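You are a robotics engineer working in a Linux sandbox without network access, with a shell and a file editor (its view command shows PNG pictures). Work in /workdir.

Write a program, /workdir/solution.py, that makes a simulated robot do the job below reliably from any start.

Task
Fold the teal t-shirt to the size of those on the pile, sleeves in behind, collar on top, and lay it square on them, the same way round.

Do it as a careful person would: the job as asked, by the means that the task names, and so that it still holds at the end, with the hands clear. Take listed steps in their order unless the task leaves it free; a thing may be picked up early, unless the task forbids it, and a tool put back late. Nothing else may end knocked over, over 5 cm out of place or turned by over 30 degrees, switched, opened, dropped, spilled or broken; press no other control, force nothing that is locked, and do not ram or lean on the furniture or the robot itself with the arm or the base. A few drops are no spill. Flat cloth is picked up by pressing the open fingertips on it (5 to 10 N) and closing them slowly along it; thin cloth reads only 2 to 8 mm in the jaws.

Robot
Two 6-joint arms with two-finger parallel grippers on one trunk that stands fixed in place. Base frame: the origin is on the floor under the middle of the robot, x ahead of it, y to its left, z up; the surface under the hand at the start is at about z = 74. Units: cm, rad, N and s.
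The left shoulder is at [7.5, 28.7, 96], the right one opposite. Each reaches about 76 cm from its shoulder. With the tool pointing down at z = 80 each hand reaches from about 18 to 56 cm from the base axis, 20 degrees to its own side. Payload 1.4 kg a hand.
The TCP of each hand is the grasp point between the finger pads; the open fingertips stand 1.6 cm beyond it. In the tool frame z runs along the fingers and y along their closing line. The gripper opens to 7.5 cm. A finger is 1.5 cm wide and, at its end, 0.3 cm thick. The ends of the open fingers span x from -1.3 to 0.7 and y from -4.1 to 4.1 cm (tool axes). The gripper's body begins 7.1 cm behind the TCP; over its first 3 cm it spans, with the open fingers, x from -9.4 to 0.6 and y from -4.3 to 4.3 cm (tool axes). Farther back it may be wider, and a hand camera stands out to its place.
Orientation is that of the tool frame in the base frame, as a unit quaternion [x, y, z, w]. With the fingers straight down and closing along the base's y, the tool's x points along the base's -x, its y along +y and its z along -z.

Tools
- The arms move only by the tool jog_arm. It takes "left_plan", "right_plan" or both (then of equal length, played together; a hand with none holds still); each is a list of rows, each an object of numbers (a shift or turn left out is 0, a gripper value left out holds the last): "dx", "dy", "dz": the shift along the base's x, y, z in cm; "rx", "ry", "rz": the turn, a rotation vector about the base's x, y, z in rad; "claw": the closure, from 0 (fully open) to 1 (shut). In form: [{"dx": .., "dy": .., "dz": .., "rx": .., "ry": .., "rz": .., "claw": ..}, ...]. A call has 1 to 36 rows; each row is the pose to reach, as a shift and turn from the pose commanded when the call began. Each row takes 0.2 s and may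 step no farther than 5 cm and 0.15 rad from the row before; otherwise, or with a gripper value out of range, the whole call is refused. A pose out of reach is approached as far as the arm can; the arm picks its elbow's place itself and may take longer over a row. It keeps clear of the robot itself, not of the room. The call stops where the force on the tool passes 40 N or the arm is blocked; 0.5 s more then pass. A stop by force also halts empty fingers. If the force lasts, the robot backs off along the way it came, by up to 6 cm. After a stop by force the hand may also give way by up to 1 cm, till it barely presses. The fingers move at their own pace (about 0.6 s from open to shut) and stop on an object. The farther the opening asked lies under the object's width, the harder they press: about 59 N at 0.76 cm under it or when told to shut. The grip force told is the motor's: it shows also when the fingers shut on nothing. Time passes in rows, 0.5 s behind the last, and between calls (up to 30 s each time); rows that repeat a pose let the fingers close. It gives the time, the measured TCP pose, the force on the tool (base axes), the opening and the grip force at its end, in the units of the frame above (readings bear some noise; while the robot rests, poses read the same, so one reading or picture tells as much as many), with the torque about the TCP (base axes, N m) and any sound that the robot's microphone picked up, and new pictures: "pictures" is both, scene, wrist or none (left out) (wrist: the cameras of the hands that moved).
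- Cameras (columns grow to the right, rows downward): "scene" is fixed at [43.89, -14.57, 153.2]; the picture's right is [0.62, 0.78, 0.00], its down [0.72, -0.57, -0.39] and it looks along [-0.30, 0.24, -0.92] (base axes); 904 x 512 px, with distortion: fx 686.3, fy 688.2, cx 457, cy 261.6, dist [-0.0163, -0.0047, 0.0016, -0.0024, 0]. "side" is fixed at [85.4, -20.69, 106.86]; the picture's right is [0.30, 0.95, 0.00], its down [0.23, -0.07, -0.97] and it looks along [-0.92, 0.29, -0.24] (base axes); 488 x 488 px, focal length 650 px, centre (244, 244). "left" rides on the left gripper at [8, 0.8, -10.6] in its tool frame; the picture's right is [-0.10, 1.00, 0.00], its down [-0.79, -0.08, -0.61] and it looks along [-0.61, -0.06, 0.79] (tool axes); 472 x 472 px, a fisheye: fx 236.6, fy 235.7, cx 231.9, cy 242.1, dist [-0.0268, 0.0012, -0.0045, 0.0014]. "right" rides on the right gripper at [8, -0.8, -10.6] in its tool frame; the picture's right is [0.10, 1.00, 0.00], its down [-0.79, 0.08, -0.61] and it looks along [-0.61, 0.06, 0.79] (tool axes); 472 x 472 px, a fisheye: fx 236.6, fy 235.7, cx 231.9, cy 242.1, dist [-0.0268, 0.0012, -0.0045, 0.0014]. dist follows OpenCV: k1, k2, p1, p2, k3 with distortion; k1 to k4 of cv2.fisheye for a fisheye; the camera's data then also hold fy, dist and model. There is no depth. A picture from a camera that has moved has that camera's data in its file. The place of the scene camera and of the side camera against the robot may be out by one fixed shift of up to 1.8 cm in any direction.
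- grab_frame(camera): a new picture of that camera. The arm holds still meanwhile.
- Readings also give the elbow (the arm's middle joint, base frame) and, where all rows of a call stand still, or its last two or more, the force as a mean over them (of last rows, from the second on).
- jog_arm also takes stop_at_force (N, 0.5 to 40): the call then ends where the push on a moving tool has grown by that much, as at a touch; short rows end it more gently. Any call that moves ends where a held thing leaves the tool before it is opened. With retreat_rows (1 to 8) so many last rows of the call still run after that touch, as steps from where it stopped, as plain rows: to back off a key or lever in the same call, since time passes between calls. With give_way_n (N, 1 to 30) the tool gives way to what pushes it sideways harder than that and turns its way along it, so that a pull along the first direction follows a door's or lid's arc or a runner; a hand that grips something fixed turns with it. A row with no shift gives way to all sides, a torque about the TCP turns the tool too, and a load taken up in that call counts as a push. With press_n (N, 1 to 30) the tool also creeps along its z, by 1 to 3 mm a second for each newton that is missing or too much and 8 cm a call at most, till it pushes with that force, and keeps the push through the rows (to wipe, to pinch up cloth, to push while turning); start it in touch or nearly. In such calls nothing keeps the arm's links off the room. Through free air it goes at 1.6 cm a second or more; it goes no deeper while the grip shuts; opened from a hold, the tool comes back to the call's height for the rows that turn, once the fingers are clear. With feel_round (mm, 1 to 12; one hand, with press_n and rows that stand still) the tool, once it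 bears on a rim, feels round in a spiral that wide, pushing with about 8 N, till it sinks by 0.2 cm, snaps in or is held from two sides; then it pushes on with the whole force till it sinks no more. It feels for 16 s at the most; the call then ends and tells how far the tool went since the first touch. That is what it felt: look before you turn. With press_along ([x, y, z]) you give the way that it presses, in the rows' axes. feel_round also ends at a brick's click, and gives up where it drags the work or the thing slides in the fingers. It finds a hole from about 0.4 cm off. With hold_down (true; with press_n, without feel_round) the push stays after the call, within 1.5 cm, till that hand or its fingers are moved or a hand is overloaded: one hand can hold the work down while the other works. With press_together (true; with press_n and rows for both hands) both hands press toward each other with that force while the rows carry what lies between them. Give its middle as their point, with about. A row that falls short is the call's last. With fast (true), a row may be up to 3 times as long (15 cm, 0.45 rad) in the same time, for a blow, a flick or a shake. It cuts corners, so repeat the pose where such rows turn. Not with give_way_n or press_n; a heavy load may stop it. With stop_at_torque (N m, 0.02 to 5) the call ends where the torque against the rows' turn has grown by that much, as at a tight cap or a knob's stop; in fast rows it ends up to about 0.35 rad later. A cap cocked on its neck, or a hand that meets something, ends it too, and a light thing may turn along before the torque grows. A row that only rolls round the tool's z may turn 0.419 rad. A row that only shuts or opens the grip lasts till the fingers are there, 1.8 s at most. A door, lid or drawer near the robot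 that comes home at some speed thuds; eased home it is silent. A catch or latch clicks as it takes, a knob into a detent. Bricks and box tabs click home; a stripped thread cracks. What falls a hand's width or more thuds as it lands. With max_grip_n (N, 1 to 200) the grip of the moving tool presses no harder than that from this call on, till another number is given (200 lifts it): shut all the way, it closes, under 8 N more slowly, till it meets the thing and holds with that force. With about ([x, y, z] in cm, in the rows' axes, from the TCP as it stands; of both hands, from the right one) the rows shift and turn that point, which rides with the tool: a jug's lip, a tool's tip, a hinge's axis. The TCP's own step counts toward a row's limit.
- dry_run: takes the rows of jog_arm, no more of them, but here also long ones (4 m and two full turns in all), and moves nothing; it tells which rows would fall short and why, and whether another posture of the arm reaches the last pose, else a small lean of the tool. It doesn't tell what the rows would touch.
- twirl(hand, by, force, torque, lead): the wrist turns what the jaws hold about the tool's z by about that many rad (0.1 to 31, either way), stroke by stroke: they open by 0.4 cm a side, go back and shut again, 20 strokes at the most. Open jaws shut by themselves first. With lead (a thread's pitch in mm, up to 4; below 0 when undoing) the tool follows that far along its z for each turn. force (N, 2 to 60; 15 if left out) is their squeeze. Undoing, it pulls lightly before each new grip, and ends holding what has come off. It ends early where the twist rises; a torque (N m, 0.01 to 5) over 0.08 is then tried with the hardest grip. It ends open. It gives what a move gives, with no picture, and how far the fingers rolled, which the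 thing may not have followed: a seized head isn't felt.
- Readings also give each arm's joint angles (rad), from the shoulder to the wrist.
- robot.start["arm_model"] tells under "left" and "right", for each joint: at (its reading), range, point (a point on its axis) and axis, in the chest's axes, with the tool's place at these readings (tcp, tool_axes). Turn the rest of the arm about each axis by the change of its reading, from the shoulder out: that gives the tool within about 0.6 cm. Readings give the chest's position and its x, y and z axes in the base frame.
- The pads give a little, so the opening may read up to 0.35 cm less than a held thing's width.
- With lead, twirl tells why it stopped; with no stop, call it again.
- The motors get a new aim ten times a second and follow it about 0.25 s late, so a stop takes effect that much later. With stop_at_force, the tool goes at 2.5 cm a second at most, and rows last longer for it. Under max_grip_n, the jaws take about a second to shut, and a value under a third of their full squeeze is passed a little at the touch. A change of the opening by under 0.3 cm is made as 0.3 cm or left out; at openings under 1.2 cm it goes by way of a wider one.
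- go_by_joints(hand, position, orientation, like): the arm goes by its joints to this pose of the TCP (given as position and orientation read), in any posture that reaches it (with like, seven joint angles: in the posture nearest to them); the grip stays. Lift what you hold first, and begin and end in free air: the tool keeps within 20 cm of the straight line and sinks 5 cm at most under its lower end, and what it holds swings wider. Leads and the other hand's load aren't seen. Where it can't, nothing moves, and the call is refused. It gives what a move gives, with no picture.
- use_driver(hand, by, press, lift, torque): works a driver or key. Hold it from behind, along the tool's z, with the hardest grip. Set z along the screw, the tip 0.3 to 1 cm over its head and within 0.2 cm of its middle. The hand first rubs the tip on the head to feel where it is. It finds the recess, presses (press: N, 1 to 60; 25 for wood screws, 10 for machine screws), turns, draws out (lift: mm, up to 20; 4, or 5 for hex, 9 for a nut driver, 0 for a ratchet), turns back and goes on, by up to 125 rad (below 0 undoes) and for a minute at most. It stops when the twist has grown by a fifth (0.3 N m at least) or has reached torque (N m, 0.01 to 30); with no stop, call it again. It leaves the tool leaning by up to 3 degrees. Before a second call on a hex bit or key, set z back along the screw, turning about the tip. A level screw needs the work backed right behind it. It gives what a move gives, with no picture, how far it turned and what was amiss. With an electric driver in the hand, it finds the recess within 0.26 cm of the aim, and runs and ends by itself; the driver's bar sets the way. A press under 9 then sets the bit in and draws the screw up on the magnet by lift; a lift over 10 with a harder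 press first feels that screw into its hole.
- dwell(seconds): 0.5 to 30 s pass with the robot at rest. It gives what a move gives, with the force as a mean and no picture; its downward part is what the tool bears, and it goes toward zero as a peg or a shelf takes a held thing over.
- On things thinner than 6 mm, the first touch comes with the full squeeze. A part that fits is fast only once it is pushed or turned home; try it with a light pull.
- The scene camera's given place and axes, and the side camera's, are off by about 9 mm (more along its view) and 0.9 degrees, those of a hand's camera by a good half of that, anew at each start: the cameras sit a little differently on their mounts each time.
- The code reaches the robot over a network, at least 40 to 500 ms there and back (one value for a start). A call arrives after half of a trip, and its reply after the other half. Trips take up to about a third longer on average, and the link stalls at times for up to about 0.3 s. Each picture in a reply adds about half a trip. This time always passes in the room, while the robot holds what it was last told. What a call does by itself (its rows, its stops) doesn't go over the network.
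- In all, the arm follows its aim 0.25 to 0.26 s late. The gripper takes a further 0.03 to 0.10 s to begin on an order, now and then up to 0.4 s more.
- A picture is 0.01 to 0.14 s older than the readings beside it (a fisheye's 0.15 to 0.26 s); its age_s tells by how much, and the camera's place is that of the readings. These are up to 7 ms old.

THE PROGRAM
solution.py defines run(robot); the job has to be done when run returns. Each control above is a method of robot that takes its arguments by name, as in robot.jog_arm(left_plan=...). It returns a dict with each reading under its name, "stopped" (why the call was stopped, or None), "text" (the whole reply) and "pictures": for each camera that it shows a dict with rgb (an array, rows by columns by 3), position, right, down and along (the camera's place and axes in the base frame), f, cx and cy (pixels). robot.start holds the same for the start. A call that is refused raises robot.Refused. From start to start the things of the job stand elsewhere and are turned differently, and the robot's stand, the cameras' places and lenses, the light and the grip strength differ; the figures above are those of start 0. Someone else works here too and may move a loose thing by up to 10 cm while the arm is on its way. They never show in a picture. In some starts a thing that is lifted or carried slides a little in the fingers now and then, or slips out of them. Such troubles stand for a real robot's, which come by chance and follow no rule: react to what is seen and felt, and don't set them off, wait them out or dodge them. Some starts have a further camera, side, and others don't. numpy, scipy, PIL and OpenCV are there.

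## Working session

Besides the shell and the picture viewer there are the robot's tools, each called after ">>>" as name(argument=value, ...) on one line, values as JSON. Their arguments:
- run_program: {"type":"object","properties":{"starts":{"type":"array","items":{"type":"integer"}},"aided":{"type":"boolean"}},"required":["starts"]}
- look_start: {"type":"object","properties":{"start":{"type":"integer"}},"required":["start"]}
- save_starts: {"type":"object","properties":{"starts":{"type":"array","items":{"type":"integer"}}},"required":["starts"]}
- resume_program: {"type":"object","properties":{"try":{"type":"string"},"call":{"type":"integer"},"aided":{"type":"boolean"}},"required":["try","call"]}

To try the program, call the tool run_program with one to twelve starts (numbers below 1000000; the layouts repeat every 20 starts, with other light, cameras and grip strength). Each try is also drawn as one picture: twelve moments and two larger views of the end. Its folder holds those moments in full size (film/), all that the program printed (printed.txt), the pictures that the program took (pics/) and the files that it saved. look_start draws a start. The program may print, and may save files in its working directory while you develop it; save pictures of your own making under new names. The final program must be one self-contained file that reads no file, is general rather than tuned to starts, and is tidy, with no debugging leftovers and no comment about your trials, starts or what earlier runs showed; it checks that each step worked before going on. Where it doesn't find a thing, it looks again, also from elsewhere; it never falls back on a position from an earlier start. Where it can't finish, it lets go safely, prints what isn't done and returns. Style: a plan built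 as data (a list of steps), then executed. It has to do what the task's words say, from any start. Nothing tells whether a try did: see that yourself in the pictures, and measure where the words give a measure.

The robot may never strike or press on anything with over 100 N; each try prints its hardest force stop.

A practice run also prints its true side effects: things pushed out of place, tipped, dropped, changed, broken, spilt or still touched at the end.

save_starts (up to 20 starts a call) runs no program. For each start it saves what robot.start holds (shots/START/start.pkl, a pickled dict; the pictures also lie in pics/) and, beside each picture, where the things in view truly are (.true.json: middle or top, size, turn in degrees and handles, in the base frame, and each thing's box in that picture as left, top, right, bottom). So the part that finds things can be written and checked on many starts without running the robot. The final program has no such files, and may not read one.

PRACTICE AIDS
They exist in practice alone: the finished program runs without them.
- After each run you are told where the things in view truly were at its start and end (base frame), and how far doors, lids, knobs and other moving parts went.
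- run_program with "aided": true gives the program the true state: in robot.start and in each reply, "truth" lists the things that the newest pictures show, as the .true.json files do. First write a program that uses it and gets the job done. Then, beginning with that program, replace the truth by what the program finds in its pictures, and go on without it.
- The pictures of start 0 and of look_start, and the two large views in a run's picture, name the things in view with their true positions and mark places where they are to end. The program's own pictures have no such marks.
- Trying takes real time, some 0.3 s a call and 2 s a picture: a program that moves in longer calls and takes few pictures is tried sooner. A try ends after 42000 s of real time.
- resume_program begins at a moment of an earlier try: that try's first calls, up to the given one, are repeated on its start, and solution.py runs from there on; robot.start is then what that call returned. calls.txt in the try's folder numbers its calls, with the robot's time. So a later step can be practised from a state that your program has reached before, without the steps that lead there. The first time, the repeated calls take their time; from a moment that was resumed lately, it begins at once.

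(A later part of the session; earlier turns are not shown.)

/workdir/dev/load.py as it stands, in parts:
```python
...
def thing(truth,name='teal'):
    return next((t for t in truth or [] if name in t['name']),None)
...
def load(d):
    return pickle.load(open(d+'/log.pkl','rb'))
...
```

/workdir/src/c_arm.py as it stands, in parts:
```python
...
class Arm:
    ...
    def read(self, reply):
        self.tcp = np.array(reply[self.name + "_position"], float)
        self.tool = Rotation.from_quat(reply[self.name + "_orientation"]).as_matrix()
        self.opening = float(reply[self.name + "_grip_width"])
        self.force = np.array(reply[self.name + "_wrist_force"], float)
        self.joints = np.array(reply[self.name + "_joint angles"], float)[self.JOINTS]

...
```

View /workdir/view/g.jpg

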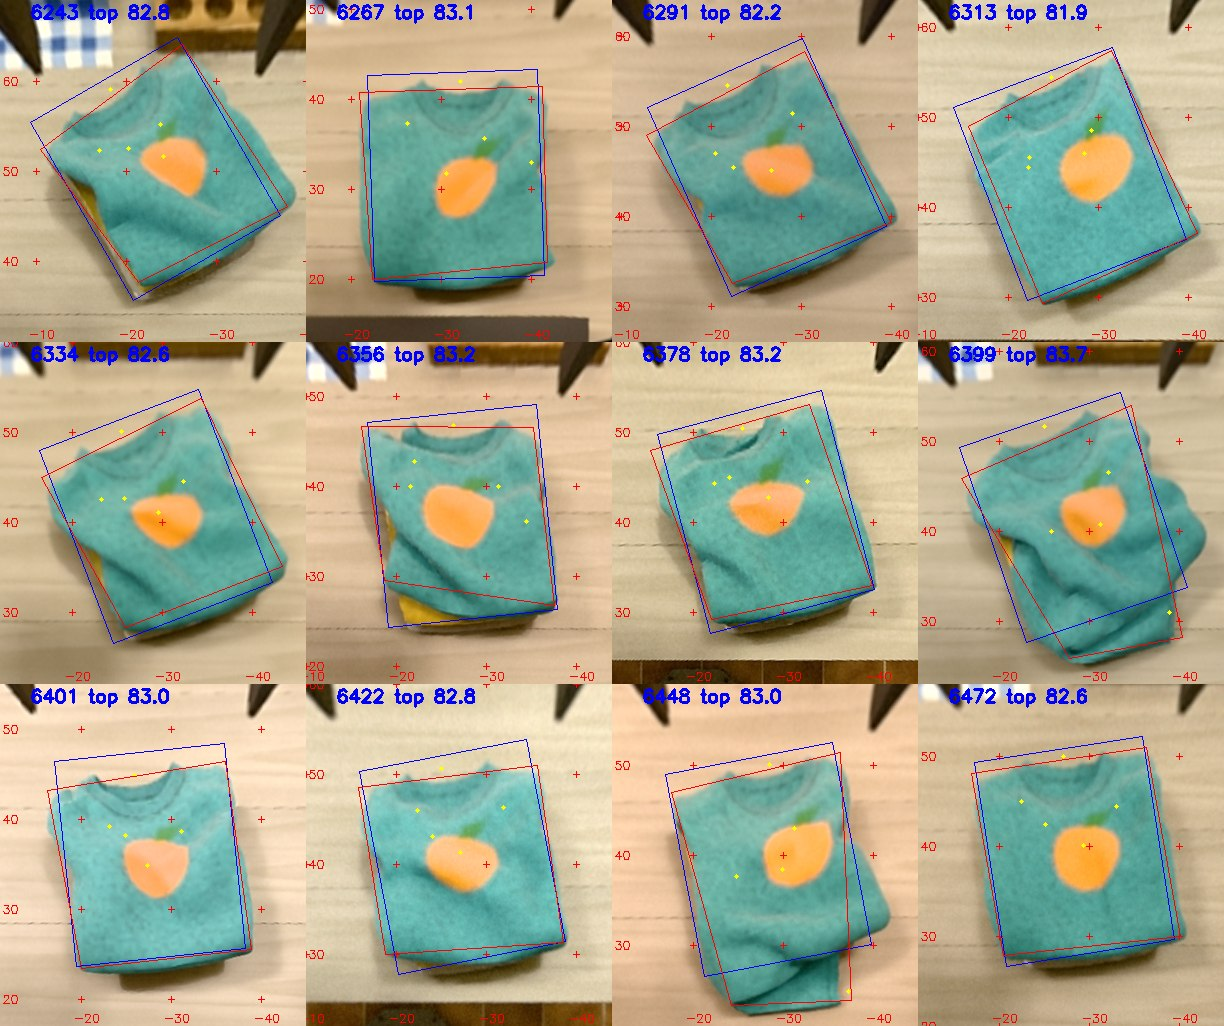

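```bash
cd /workdir; cat dev/fl.py; python dev/fl.py 036 2,3,4,5 | head -70; cat dev/p7.py; python - <<'E'
exec(open('dev/load.py').read())
L=load('runs/036_start6472')
trs=[x['reply'].get('truth') for x in L if 'reply' in x and x['reply'].get('truth')]
t=next(thing(tr) for tr in trs[::-1] if thing(tr)); print(t)
print(next(thing(tr,'yellow t') for tr in trs[::-1] if thing(tr,'yellow t')))
E
```

```text
exec(open('dev/load.py').read())
# fl.py RUN: truth at each filmed leg of the carry, in the pile's frame
for d in sorted(glob.glob(f'runs/{sys.argv[1]}_*')):
    L=load(d); I=[i for i,e in enumerate(L) if e['kind']=='jog_arm' and e['reply'].get('pictures') and 'carry_over' in e['where']]
    if len(I)<6: continue
    y=next(thing(x['reply'].get('truth'),'yellow t') for x in L[:I[-1]][::-1] if 'reply' in x and thing(x['reply'].get('truth'),'yellow t')); F=Frame(np.array(y['centre'][:2]),y['yaw']+90)
    c=next(e for e in L if e.get('tag')=='carry'); v=next(e for e in L if e.get('tag')=='variant'); P=Frame(*c['pile'])
    print(d[-4:],'pile a %.0f est off'%F.angle,F.local(P.origin),'%.1f'%(P.angle-F.angle),'hang %.1f'%c['hang'],' '.join(f'{k[:4]} {v[k]:.1f}' for k in v if k.isupper() and k!='SQUARE_OVER'),{k[0]:round(x,1) for k,x in c['openings'].items()},[round(w,2) for w in [e for e in L if e.get('tag')=='held'][-1]['widths'].values()])
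    for k in [int(x) for x in sys.argv[2].split(',')]:
        r=L[I[k]]['reply']; t=thing(r['truth']); cs=F.local(np.array(t['corners'])[:,:2]); S=((1,-1),(1,1),(-1,1),(-1,-1))
        e=np.array([corner(cs,a,b) for a,b in S])-np.array(S)*[11.45,9.45]
        tips=[F.local((np.array(r[h+'_position'])+1.6*Rotation.from_quat(r[h+'_orientation']).as_matrix()[:,2])[:2]) for h in HANDS]
        print('   ',k,' '.join('%5.1f,%4.1f'%tuple(p) for p in e),'nk %5.1f,%4.1f,%4.1f'%(*(F.local(np.array(t['neck'][:2]))-[11.45,0]),t['neck'][2]-78.2),'c',F.local(np.array(t['centre'][:2])),'tips',*tips)
6243 pile a 30 est off [-0.2 -0. ] 0.2 hang 15.4 PITC -8.8 RISE 0.3 TENS 0.3 SIDE 0.1 EXTR 1.3 GATH 0.7 {'l': 7.5, 'r': np.float64(6.2)} [1.19, 0.79]
    2 -10.2, 0.1  -8.8,-0.4  -2.1, 0.8  -1.3, 1.5 nk  -9.4,-0.4, 7.2 c [-7.   0.5] tips [-4.6 -4.9] [-4.3  6.3]
    3  -5.1,-0.0  -2.8, 0.4   0.3, 1.0   0.9, 1.3 nk  -2.9,-0.2, 2.1 c [-2.   0.8] tips [ 1.7 -4.7] [2.1 6.5]
    4  -3.3,-0.2  -1.5, 0.3   0.4, 1.1   1.5, 1.4 nk  -1.5, 0.2, 0.1 c [-1.3  1.1] tips [ 2.3 -4.2] [2.7 6.9]
    5  -3.1,-0.8  -0.9,-0.1   0.6, 0.9   1.5, 1.3 nk  -1.2,-0.1, 0.1 c [-1.1  0.7] tips [ 4.1 -9.1] [ 4.1 12.8]
6267 pile a 2 est off [-0.3 -0.1] -1.0 hang 15.3 PITC -15.5 RISE 0.0 TENS 1.4 SIDE -0.3 EXTR 0.5 GATH 0.9 {'l': np.float64(6.0), 'r': np.float64(6.8)} [0.75, 1.26]
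    2 -10.7,-1.6  -7.7,-1.9   0.4,-0.9  -1.7,-0.4 nk  -8.4,-1.8, 7.1 c [-5.8 -1.3] tips [-3.3 -7. ] [-3.6  3.1]
    3  -6.1, 0.0  -2.2,-0.6   2.4, 0.3  -0.1,-0.4 nk  -2.8,-0.6, 2.0 c [-2.  -0.4] tips [ 2.  -5.8] [1.9 4.3]
    4  -2.4,-0.9  -2.4, 0.2   2.2, 0.1   0.3,-0.2 nk  -1.0, 0.4, 0.1 c [-1.3 -0.2] tips [ 2.3 -5.7] [2.6 4.4]
    5  -1.9,-1.0  -1.9, 0.5   1.4, 0.3   0.3,-0.2 nk  -1.1, 0.9, 0.1 c [-1.3 -0. ] tips [  4.5 -10. ] [3.9 9.5]
6291 pile a 24 est off [-0.2 -0.2] -0.1 hang 15.3 PITC -18.8 RISE 0.4 TENS 2.2 SIDE -0.2 EXTR 0.8 GATH 0.8 {'l': 7.5, 'r': np.float64(5.2)} [2.45, 0.86]
    2 -10.4,-0.3  -8.4,-1.0  -2.1, 0.7  -2.0, 0.9 nk  -9.5,-0.9, 6.7 c [-7.2  0.1] tips [-3.8 -5.8] [-4.3  6.6]
    3  -4.7, 0.3  -1.5,-0.4   0.5, 0.9   1.2, 0.8 nk  -2.6,-0.2, 1.7 c [-1.9  0.6] tips [ 2.9 -5.2] [2.5 7.3]
    4  -2.7, 0.0  -1.5,-0.1   0.2, 0.9   1.3, 0.9 nk  -1.7,-0.2, 0.1 c [-1.6  0.7] tips [ 3. -5.] [2.8 7.3]
    5  -2.8,-1.4  -1.4,-0.4   0.3, 0.7   1.2, 0.7 nk  -1.3,-0.3, 0.1 c [-1.7  0.3] tips [ 4.7 -9.3] [ 4.1 12.6]
6313 pile a 21 est off [-0.2 -0. ] 0.7 hang 15.0 PITC -13.8 RISE 0.2 TENS 2.0 SIDE -0.4 EXTR 1.2 GATH 0.5 {'l': np.float64(6.4), 'r': 7.5} [0.7, 1.46]
    2 -10.7,-0.6  -8.5,-0.7  -3.3, 0.4  -2.8, 1.3 nk  -9.2, 1.3, 5.4 c [-7.7 -0.2] tips [-5.3 -7.2] [-6.   5.2]
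    3  -4.3, 0.4  -1.9, 0.3   0.8, 1.2  -0.8, 1.3 nk  -2.1, 2.4, 1.6 c [-2.4  0.7] tips [ 1.4 -6.1] [0.8 6.2]
    4  -3.6, 0.8  -0.9, 0.2   0.6, 1.4  -0.6, 1.4 nk  -1.0, 1.9, 0.1 c [-1.9  0.8] tips [ 1.9 -5.9] [1.6 6.3]
    5  -2.5, 0.8  -0.3,-0.2   0.2, 1.3  -0.9, 1.4 nk  -0.7, 1.9, 0.1 c [-1.9  0.7] tips [  3.6 -10.8] [ 2.7 11.9]
6334 pile a 21 est off [-0.4  0. ] 1.1 hang 15.1 PITC -12.2 RISE 0.2 TENS 0.7 SIDE -0.5 EXTR 1.0 GATH 0.9 {'l': np.float64(7.0), 'r': np.float64(6.8)} [0.72, 0.88]
    2 -10.2,-1.5  -8.4,-0.6  -0.7, 1.2  -0.9, 2.1 nk  -9.1, 0.1, 4.8 c [-6.6  0.4] tips [-5.1 -5.4] [-4.2  5.3]
    3  -5.2,-0.9  -2.8, 0.6   0.6, 1.5   0.8, 1.9 nk  -3.2, 0.8, 0.5 c [-2.2  0.9] tips [ 0.5 -4.8] [1.9 6. ]
    4  -4.1,-0.5  -2.4, 1.3   0.6, 1.5   1.2, 1.9 nk  -2.3, 1.0, 0.1 c [-1.8  1.1] tips [ 1.2 -4.8] [2.4 6.2]
    5  -2.9,-0.9  -1.0, 0.0   1.3, 1.7   1.2, 1.9 nk  -1.2,-0.1, 0.1 c [-1.6  0.6] tips [ 2.8 -9.6] [ 3.8 11.7]
6356 pile a 6 est off [-0.3  0. ] -1.2 hang 15.0 PITC -27.2 RISE 0.1 TENS 1.6 SIDE -0.0 EXTR 1.1 GATH 0.7 {'l': 7.5, 'r': np.float64(5.5)} [1.63, 0.86]
    2 -10.2,-1.7  -9.7,-1.8  -0.0, 1.3  -0.1, 0.8 nk  -9.3,-1.3, 5.9 c [-6.9 -0.2] tips [-3.9 -5. ] [-4.6  5.2]
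    3  -4.3,-0.3  -3.1,-1.3   0.9, 0.4   4.2, 1.5 nk  -2.6, 0.0, 1.1 c [-1.5  0.5] tips [ 2.7 -3.7] [1.9 6.3]
    4  -1.4, 0.3  -2.2,-1.0   1.0, 0.3   5.6, 0.4 nk  -1.9, 0.5, 0.1 c [-1.   0.5] tips [ 3.1 -3.8] [2.1 6.1]
    5  -0.3,-0.8  -2.4,-0.8   0.6,-0.5   5.3,-0.1 nk  -1.3,-0.1, 0.1 c [-0.7 -0.2] tips [ 5.3 -8. ] [ 3.1 11.9]
6378 pile a 15 est off [-0.5  0.1] 0.3 hang 14.9 PITC -25.5 RISE 0.1 TENS 1.1 SIDE -0.1 EXTR 0.1 GATH 0.6 {'l': np.float64(6.3), 'r': np.float64(6.4)} [0.72, 1.09]
    2  -9.8,-1.0  -9.9,-0.0  -1.5, 0.4  -2.2, 1.6 nk  -9.6,-0.6, 3.8 c [-7.1 -0. ] tips [-4.4 -6. ] [-5.2  5.1]
    3  -4.0,-0.3  -2.8, 0.1   1.5, 0.4   1.7, 0.9 nk  -3.4, 0.5, 0.1 c [-1.6  0.5] tips [ 1.9 -5.2] [1.6 6. ]
    4  -2.7,-0.0  -2.6, 0.1   1.2, 0.3   1.9, 0.8 nk  -2.5, 1.1, 0.1 c [-1.3  0.5] tips [ 2.3 -5.1] [1.6 5.8]
    5  -1.6,-1.2  -1.1,-1.7   0.6,-0.1   1.5, 0.6 nk  -1.8,-0.1, 0.1 c [-1.1 -0.1] tips [ 4.3 -9.6] [ 2.8 11.2]
6399 pile a 19 est off [-0.3 -0.1] 0.5 hang 15.1 PITC -17.2 RISE 0.2 TENS 0.1 SIDE -0.5 EXTR 0.4 GATH 1.1 {'l': np.float64(6.7), 'r': np.float64(6.1)} [0.59, 0.85]
    2 -11.0,-1.3  -9.7, 0.1  -6.2,-2.6  -5.5, 3.2 nk  -9.9,-0.2, 5.1 c [-8.1  1. ] tips [-3.4 -6.8] [-4.9  6.2]
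    3  -5.0,-0.7  -3.1, 0.8  -4.9,-2.3  -3.5, 3.8 nk  -3.4, 0.6, 0.2 c [-3.1  1.7] tips [ 3.1 -6.2] [1.6 6.8]
    4  -3.8,-0.8  -2.3, 1.0  -5.1,-2.3  -3.2, 3.9 nk  -1.6, 0.6, 0.1 c [-2.6  1.8] tips [ 3.7 -6.1] [2.3 7.1]
    5  -3.3,-1.0  -1.8, 0.6  -5.1,-2.3  -3.2, 3.9 nk  -0.8, 0.2, 0.1 c [-2.5  1.7] tips [  5.5 -10.7] [ 3.3 12.7]
6401 pile a 6 est off [-0.2 -0.1] -0.1 hang 15.1 PITC -23.8 RISE 0.4 TENS 0.5 SIDE -0.8 EXTR 0.9 GATH 0.5 {'l': np.float64(6.6), 'r': np.float64(6.3)} [0.7, 0.8]
    2 -11.4,-2.1  -9.1,-2.1  -1.7, 0.3  -2.3, 0.9 nk -10.4,-2.2, 5.4 c [-7.9 -0.7] tips [-3.3 -8.6] [-5.   5.1]
    3  -5.4,-1.0  -3.0,-0.4   0.0, 0.6   0.0, 0.5 nk  -4.1,-1.0, 0.6 c [-2.7  0.1] tips [ 3.1 -7.4] [1.7 6.1]
    4  -3.2,-0.6  -2.5, 0.1   0.0, 0.6  -0.1, 0.5 nk  -2.7,-0.8, 0.1 c [-2.3  0.3] tips [ 3.6 -7.6] [2.2 6.2]
    5  -3.1,-1.1  -2.0,-0.1  -0.2, 0.6  -0.3, 0.5 nk  -2.5,-0.9, 0.1 c [-2.2  0.2] tips [  5.7 -11.8] [ 3.3 11.7]
6422 pile a 11 est off [-0.6  0. ] -0.9 hang 15.4 PITC -10.5 RISE 0.3 TENS 1.8 SIDE -0.2 EXTR 0.2 GATH 0.4 {'l': 7.5, 'r': np.float64(6.1)} [0.75, 0.84]
    2 -10.9,-0.3  -9.7,-1.1  -1.6, 0.2  -1.9, 0.1 nk  -9.9,-1.9, 7.0 c [-7.2 -0.8] tips [-3.4 -7.3] [-4.3  5.4]
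    3  -4.8, 1.0  -3.4, 0.2  -0.2,-0.2   3.0,-0.6 nk  -3.1,-0.7, 1.9 c [-1.9 -0.2] tips [ 3.2 -6.1] [2.2 6.5]
    4  -2.1, 0.1  -3.1, 0.7  -0.0,-0.2   3.2,-0.8 nk  -1.7,-0.5, 0.2 c [-1.2 -0.1] tips [ 3.6 -6.1] [3.  6.5]
    5  -1.7,-0.5  -3.0, 0.6  -0.0,-0.3   2.5,-1.1 nk  -1.4,-0.5, 0.2 c [-1.1 -0.4] tips [  5.7 -10.7] [ 3.7 11.9]
6448 pile a 11 est off [-0.3 -0.2] -1.3 hang 15.4 PITC -20.5 RISE 0.1 TENS 0.9 SIDE -0.6 EXTR 0.3 GATH 0.3 {'l': np.float64(4.7), 'r': np.float64(5.9)} [0.8, 2.14]
    2  -9.7,-1.5  -8.4,-1.7  -1.6, 0.9  -7.6, 2.3 nk  -9.7,-0.6, 5.5 c [-7.9 -0.1] tips [-3.8 -8. ] [-4.1  4.6]
    3  -3.7,-0.6  -2.2,-0.6  -6.0,-3.6  -3.8, 2.2 nk  -3.0, 0.5, 0.1 c [-3.1  0.7] tips [ 2.7 -7.2] [2.1 5.5]
    4  -2.8,-1.0  -1.3,-0.3  -5.7,-3.4  -3.7, 2.3 nk  -1.6, 0.6, 0.1 c [-2.7  0.8] tips [ 3.2 -7.1] [2.8 5.7]
    5  -2.0, 0.3  -1.3, 0.7  -5.7,-3.4  -3.7, 2.3 nk  -1.1, 2.1, 0.1 c [-2.7  1.3] tips [  5.1 -11.7] [ 3.4 11. ]
6472 pile a 9 est off [-0.4  0. ] 1.1 hang 15.2 PITC -22.2 RISE 0.4 TENS 2.4 SIDE -0.7 EXTR 0.6 GATH 1.0 {'l': np.float64(5.0), 'r': np.float64(5.0)} [0.46, 0.84]
    2  -9.8,-1.0  -8.1,-1.3  -1.2, 1.5  -2.9, 1.2 nk  -8.6,-1.1, 6.7 c [-6.4 -0.2] tips [-2.5 -8.4] [-4.3  6.7]
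    3  -4.1,-0.0  -1.7,-0.5   0.2, 0.7   1.1, 0.0 nk  -2.2,-0.2, 1.6 c [-1.5  0.1] tips [ 3.8 -7.6] [1.9 7.3]
    4  -1.1,-0.3  -1.5, 0.1   0.2, 0.7   1.4,-0.1 nk  -0.8, 0.6, 0.1 c [-1.1  0.1] tips [ 4.2 -7.6] [2.3 7.1]
    5  -1.1,-0.5  -1.3, 0.3   0.2, 0.7   1.2,-0.2 nk  -0.8, 0.5, 0.1 c [-1.1  0.1] tips [  6.1 -12. ] [ 3.6 12.5]
exec(open('dev/load.py').read())
R=[]
for run in sys.argv[1:]:
  for d in sorted(glob.glob(f'runs/{run}_*'),key=lambda d:int(d.split('start')[-1])):
    if not os.path.exists(d+'/log.pkl'): continue
    L=load(d); K=[i for i,e in enumerate(L) if e.get('tag')=='held' and 'carry' in e['where']]
    H=[i for i,e in enumerate(L) if e.get('tag')=='half']
    if not K or not H: continue
    k=K[0]; ic=max(i for i,e in enumerate(L[:k]) if e.get('tag')=='carry'); c=L[ic]
    tr=lambda i: next(thing(x['reply'].get('truth')) for x in L[:i][::-1] if 'reply' in x and thing(x['reply'].get('truth')))
    t0=tr(H[0]); t1=tr(ic); P=[i for i,e in enumerate(L) if e['kind']=='view' and 'check_on_pile' in e['where']]
    if not P: continue
    t2=tr(P[0]); h=L[H[0]]; S=Frame(np.array(h['frame'][0]),h['frame'][1])
    F0=Frame(np.array(t0['centre'][:2]),90); cs=F0.local(np.array(t0['corners'])[:,:2]); own0=F0.local(np.array(t0['own_corners'])[:2,:2])
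    hn,hf=corner(cs,1,-1),corner(cs,1,1); a=own0[0,1]-hn[1]; b=hf[1]-own0[1,1]
    box=Frame(np.array(c['box'][0]),c['box'][1]); own=box.local(np.array(t1['own_corners'])[:2,:2])
    sp={n:np.array(v) for n,v in c['spots'].items()}
    o0,o1=S.local(np.array(t0['own_corners'])[:2,:2]),S.local(np.array(t1['own_corners'])[:2,:2])
    nk=lambda t: np.linalg.norm(np.array(t['own_corners'])[:2,:2]-t['neck'][:2],axis=1)
    W=list(L[k]['widths'].values()); drop=nk(t2)-nk(t1)
    R.append([int(run),int(d[-4:]),sp['left'][1]-(own[0,1]-a),own[0,0]-sp['left'][0],W[0]*10,drop[0],own[1,1]+b-sp['right'][1],own[1,0]-sp['right'][0],W[1]*10,drop[1],*(o1-o0)[:,1],(o1-o0)[:,0].mean()+h['drag'],S.local(box.point(*sp['left']))[1],S.local(box.point(*sp['right']))[1],S.local(F0.point(*hn))[1],S.local(F0.point(*hf))[1]])
R=np.array(R); pickle.dump(R,open('view/r7.pkl','wb'))
print('run start | L in down w drop | R in down w drop | hem dt L R, ds | spots t in strip frame | hem edges')
for r in R[np.argsort(R[:,4])][:26]: print(int(r[0]),int(r[1]),r[2:6],r[6:10],r[10:13],r[13:15],r[15:])
for run in set(R[:,0]): print(run,R[R[:,0]==run][:,2:].mean(0),'\n    ',R[R[:,0]==run][:,2:].std(0))
print('drops',R[(R[:,5]>4)|(R[:,9]>4)][:,:10])
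{'name': 'teal t-shirt', 'centre': [37.6, -37.9, 79.4], 'corners': [[46.0, -50.1, 78.9], [51.4, -31.4, 78.8], [31.3, -26.1, 80.2], [25.2, -45.0, 80.1]], 'top_z': 82.5, 'own_corners': [[46.1, -35.0, 79.0], [41.4, -44.4, 79.2], [42.7, -36.4, 78.6], [39.0, -39.3, 79.4]], 'lies_open': 0.32, 'neck': [48.9, -41.5, 78.3]}
{'name': 'folded yellow t-shirt', 'centre': [38.7, -38.0, 77.1], 'size': [18.9, 22.9, 2.1], 'yaw': -105.0, 'tilt': 0, 'foot_top_z': [76.1, 78.2]}
```

```bash
cd /workdir; cat dev/fc.py; python - <<'E'
exec(open('dev/load.py').read())
for d in sorted(glob.glob('runs/03[56]_*')):
    L=load(d); I=[i for i,e in enumerate(L) if e['kind']=='jog_arm' and e['reply'].get('pictures') and 'carry_over' in e['where']]
    print(d[-4:],len(I),list(L[I[1]]['reply']['pictures']))
E
```

```text
exec(open('dev/load.py').read())
# fc.py cam H legs starts...: filmed carry
cam,H,legs=sys.argv[1],int(sys.argv[2]),[int(x) for x in sys.argv[3].split(',')]; ims=[]
for a in sys.argv[4:]:
    d=glob.glob('runs/'+a)[0]; L=load(d); E=[e for e in L if e['kind']=='jog_arm' and e['reply'].get('pictures') and 'carry_over' in e['where']]
    for i in legs:
        P=E[i]['reply']['pictures']
        if cam not in P: ims.append(np.zeros((H,H,3),np.uint8)); continue
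        rgb=P[cam]['rgb']; im=np.uint8((rgb[...,::-1]/255.)**0.75*255)
        m=tealness(cv2.blur(rgb,(5,5)))>2; r,q=np.nonzero(m); h=300 if cam=='scene' else 260 if cam=='side' else 440
        x=int(np.clip((np.median(q) if len(q) else 0)-h/2,0,im.shape[1]-h)); y=int(np.clip((np.median(r) if len(r) else 0)-h/2,0,im.shape[0]-h)); im=np.ascontiguousarray(im[y:y+h,x:x+h])
        im=cv2.resize(im,(H,H),interpolation=cv2.INTER_AREA if H<h else cv2.INTER_CUBIC); cv2.putText(im,f"{d.split('start')[-1]} {i}",(3,14),0,0.5,(0,255,255),1); ims.append(im)
    print(a,list(P))
sheet(ims,len(legs),'view/s.jpg')
6000 6 ['scene', 'right', 'left']
6021 6 ['scene', 'right', 'left']
6042 6 ['scene', 'right', 'left']
6064 6 ['scene', 'right', 'left']
6085 6 ['scene', 'right', 'left']
6106 6 ['scene', 'right', 'left']
6128 6 ['scene', 'right', 'left']
6149 6 ['scene', 'right', 'left']
6170 6 ['scene', 'right', 'left']
6192 6 ['scene', 'right', 'left']
6215 6 ['scene', 'right', 'left']
6237 6 ['scene', 'right', 'left']
6243 6 ['scene', 'right', 'left']
6267 6 ['scene', 'right', 'left']
6291 6 ['scene', 'right', 'left']
6313 6 ['scene', 'right', 'left']
6334 6 ['scene', 'right', 'left']
6356 6 ['scene', 'right', 'left']
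6378 6 ['scene', 'right', 'left']
6399 6 ['scene', 'right', 'left']
6401 6 ['scene', 'right', 'left']
6422 6 ['scene', 'right', 'left']
6448 6 ['scene', 'right', 'left']
6472 6 ['scene', 'right', 'left']
```

```bash
cd /workdir; python dev/fc.py scene 300 0,1,2,3 '036*6334' '036*6291' '036*6472' '036*6267'; cp view/s.jpg view/s1.jpg; python dev/fc.py right 300 0,1,2,3 '036*6334' '036*6291' '036*6472' '036*6267'
```

```text
036*6334 ['scene', 'right', 'left']
036*6291 ['scene', 'right', 'left']
036*6472 ['scene', 'right', 'left']
036*6267 ['scene', 'right', 'left']
036*6334 ['scene', 'right', 'left']
036*6291 ['scene', 'right', 'left']
036*6472 ['scene', 'right', 'left']
036*6267 ['scene', 'right', 'left']
```

View /workdir/view/s1.jpg

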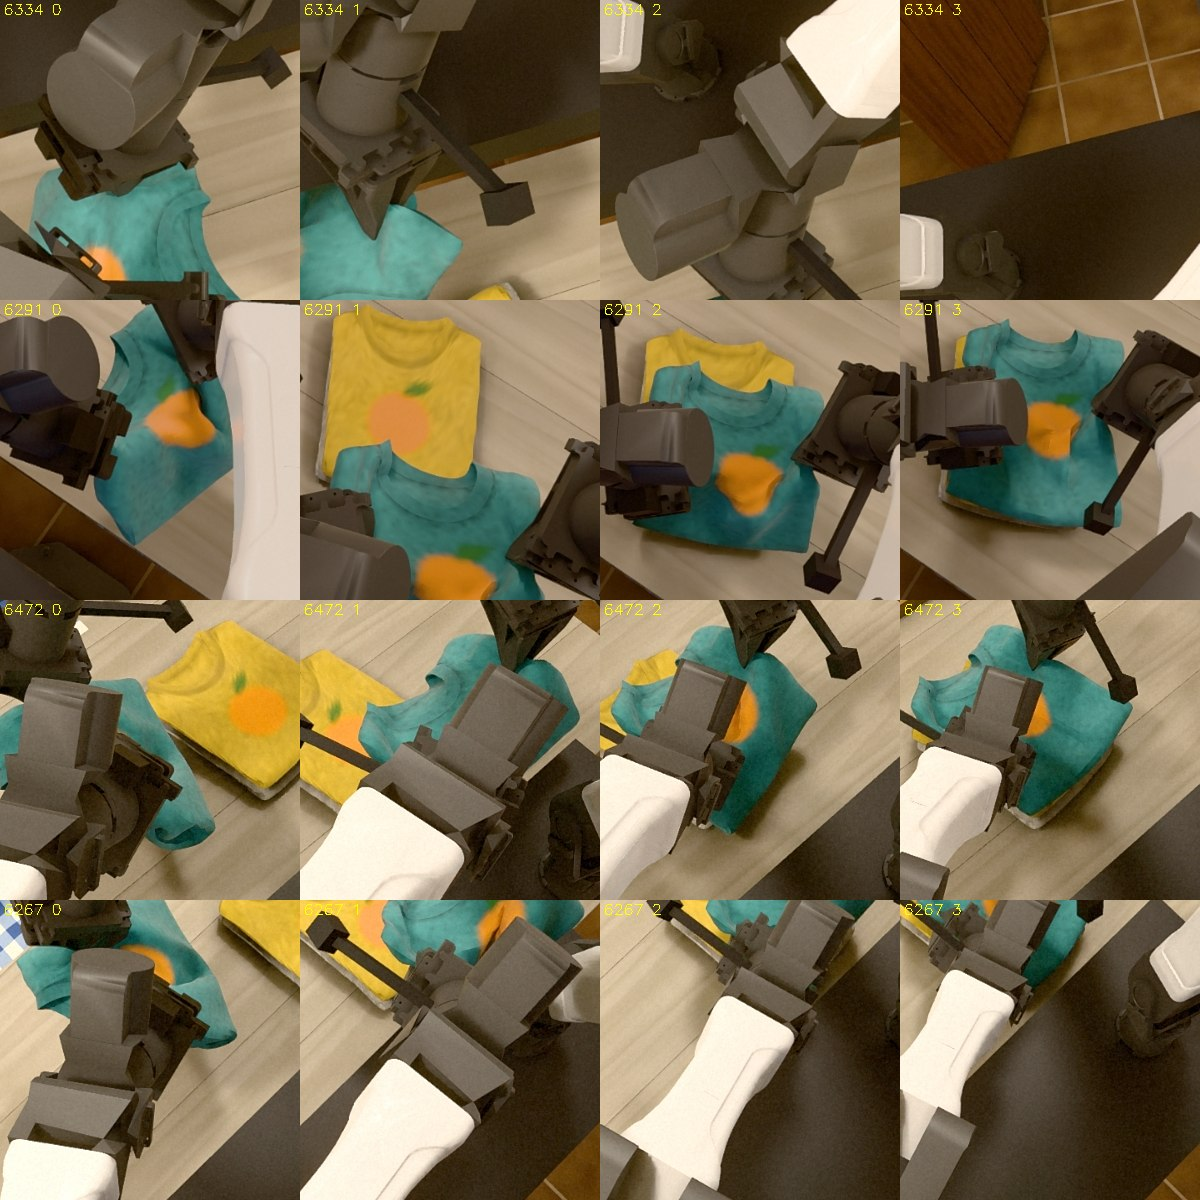

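View /workdir/view/s.jpg

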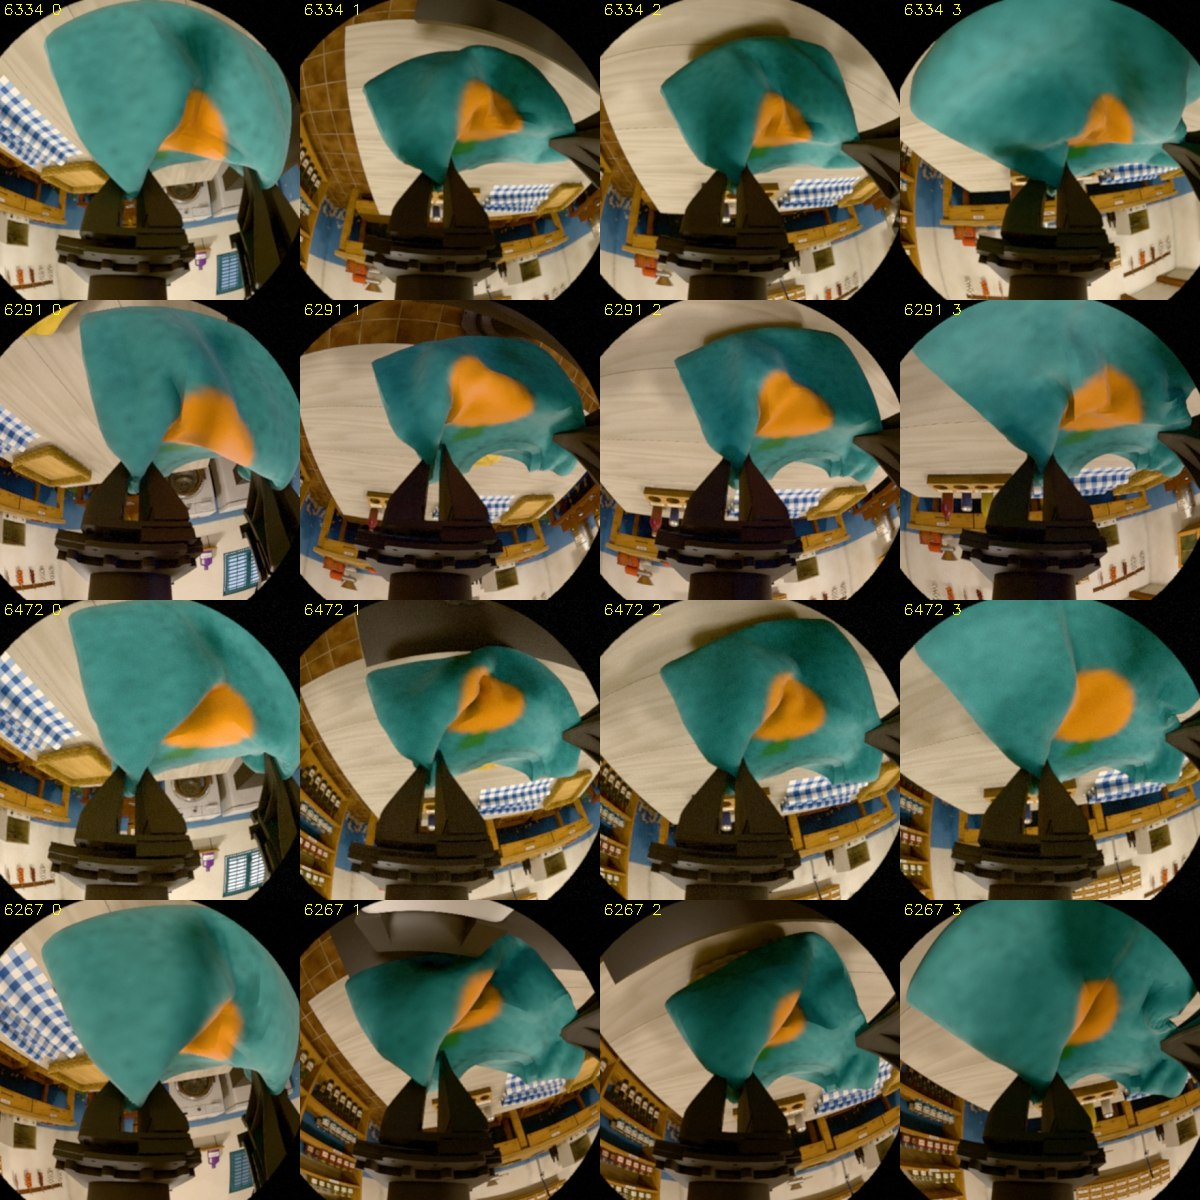

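```bash
cd /workdir; for r in 025 026 027 028 029 030 031 032 033 034 035; do f=$(ls -d runs/${r}_* | head -1); echo $r $(grep -h -m1 "^RANGES" $f/solution.py | cut -c1-200) $(grep -h -m1 "^AHEAD, ASIDE" $f/solution.py); done; cat dev/p18.py
```

```text
025 AHEAD, ASIDE, SWAY, TAUT = 0.8, -0.2, -0.6, 1.2
026 AHEAD, ASIDE, SWAY, TAUT, TWIST, ROLL = 1.1, -0.2, 0, 1.2, -5, 0
027 AHEAD, ASIDE, SWAY, TAUT, TWIST, ROLL = 0.8, -0.3, 0, 1.2, -4.5, 4
028 AHEAD, ASIDE, SWAY, TAUT, TWIST, ROLL = 1.4, -0.3, 0, 1.2, -4.5, 4
029 AHEAD, ASIDE, SWAY, TAUT, TWIST, ROLL = 1.4, -0.3, 0, 1.2, -4.5, 4
030 AHEAD, ASIDE, SWAY, TAUT, TWIST, ROLL = 1.0, -0.3, 0, 1.2, -4.5, {'left': 4, 'right': 4}
031 AHEAD, ASIDE, TAUT, ROLL = 1.0, -0.3, 1.2, {'left': 0, 'right': 5}
032 AHEAD, ASIDE, TAUT, ROLL = 0.9, 0.0, 1.2, {'left': 0, 'right': 5}
033 AHEAD, ASIDE, TAUT, ROLL = 0.6, 0.0, 1.2, {'left': 0, 'right': 5}
034 AHEAD, ASIDE, ROLL = 0.3, -0.3, {'left': 0, 'right': 5}
035 RANGES = dict(BACK=(1, 7), ARC=(-1, 1), LAST_DRAG=(0.3, 3.2), TENSION=(1, 4.5), LONGER=(-0.9, 0.3), PITCH=(-12, 8)) AHEAD, ASIDE, ROLL = 0.3, 0.0, {'left': 0, 'right': 5}
exec(open('dev/load.py').read())
# p18.py RUNS: the carry pinch of each hand in detail
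import importlib.util
R=[]
for run in sys.argv[1:]:
  for d in sorted(glob.glob(f'runs/{run}_*'),key=lambda d:int(d.split('start')[-1])):
    if not os.path.exists(d+'/log.pkl'): continue
    L=load(d); K=[i for i,e in enumerate(L) if e.get('tag')=='held' and 'carry' in e['where']]; H=[i for i,e in enumerate(L) if e.get('tag')=='half']
    P=[i for i,e in enumerate(L) if e['kind']=='view' and 'check_on_pile' in e['where']]
    if not K or not H or not P: continue
    k=K[-1] if K[-1]<P[0] else K[0]; ic=max(i for i,e in enumerate(L[:k]) if e.get('tag')=='carry'); c=L[ic]
    tr=lambda i: next(thing(x['reply'].get('truth')) for x in L[:i][::-1] if 'reply' in x and thing(x['reply'].get('truth')))
    t0,t1,t2=tr(H[0]),tr(ic),tr(P[0])
    F0=Frame(np.array(t0['centre'][:2]),90); cs=F0.local(np.array(t0['corners'])[:,:2]); own0=F0.local(np.array(t0['own_corners'])[:2,:2])
    hn,hf=corner(cs,1,-1),corner(cs,1,1); a=own0[0,1]-hn[1]; b=hf[1]-own0[1,1]
    box=Frame(np.array(c['box'][0]),c['box'][1]); own=box.local(np.array(t1['own_corners'])[:2,:2]); ct=box.local(np.array(t1['corners'])[:,:2])
    nk=lambda t: np.linalg.norm(np.array(t['own_corners'])[:2,:2]-t['neck'][:2],axis=1); drop=nk(t2)-nk(t1)
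    J=[e for e in L[ic:k] if e['kind']=='jog_arm' and 'pinch' in e['where']]; start=pickle.load(open('shots/4/start.pkl','rb'))
    for j,(h,side) in enumerate(SIDES.items()):
        arm=Arm(h,start); arm.errors=[e for e in L[:k] if e['kind']=='view' and e['name']==h][-1]['errors']
        slip=[e for e in L[ic:k] if e.get('tag')=='slip' and e['name']==h][-1]['slip']
        out=[]
        for e in (J[-2],J[-1]):
            r=e['reply']; q=np.array(r[h+'_joint angles'])[arm.JOINTS]; tip,tool=arm.truly(q)[:2]; tip=tip+at(slip,0)
            y=tool[:,1]*np.sign(tool[:2,1]@box.axes()[1])*side
            out.append((box.local(tip[:2]),tip[2]-74,np.degrees(np.arcsin(-y[2])),r[h+'_grip_width'],r[h+'_wrist_force'][2],bearing(box.axes()@y[:2]*side)-90))
        hem=own[0,1]-a if j==0 else own[1,1]+b; top=np.mean([corner(ct,1,side)[1],corner(ct,-1,side)[1]])
        o,s=out
        R.append([int(run),int(d[-4:]),j,side*(hem-o[0][1]),side*(top-o[0][1]),own[j,0]-o[0][0],o[3],o[1],o[2],o[4],o[5],side*(s[0][1]-o[0][1]),s[0][0]-o[0][0],s[1],slip[2],s[3]*10,drop[j],a if j==0 else b])
R=np.array(R); names='run n hand hemIn topIn down open z roll F yaw dOut dS zShut slipz w drop flap'.split(); pickle.dump((R,names),open('/tmp/p18.pkl','wb'))
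print(names)
for j in (0,1):
    X=R[R[:,2]==j]; print(HANDS[j],len(X),'\n',X[:,3:].mean(0),'\n',X[:,3:].std(0)); 
    for r in X[X[:,16]>4]: print('  drop',r[:2].astype(int),r[3:])
    print('  corr w',{n:round(float(np.corrcoef(X[:,i],np.log(X[:,15]))[0,1]),1) for i,n in enumerate(names) if i>2})
```

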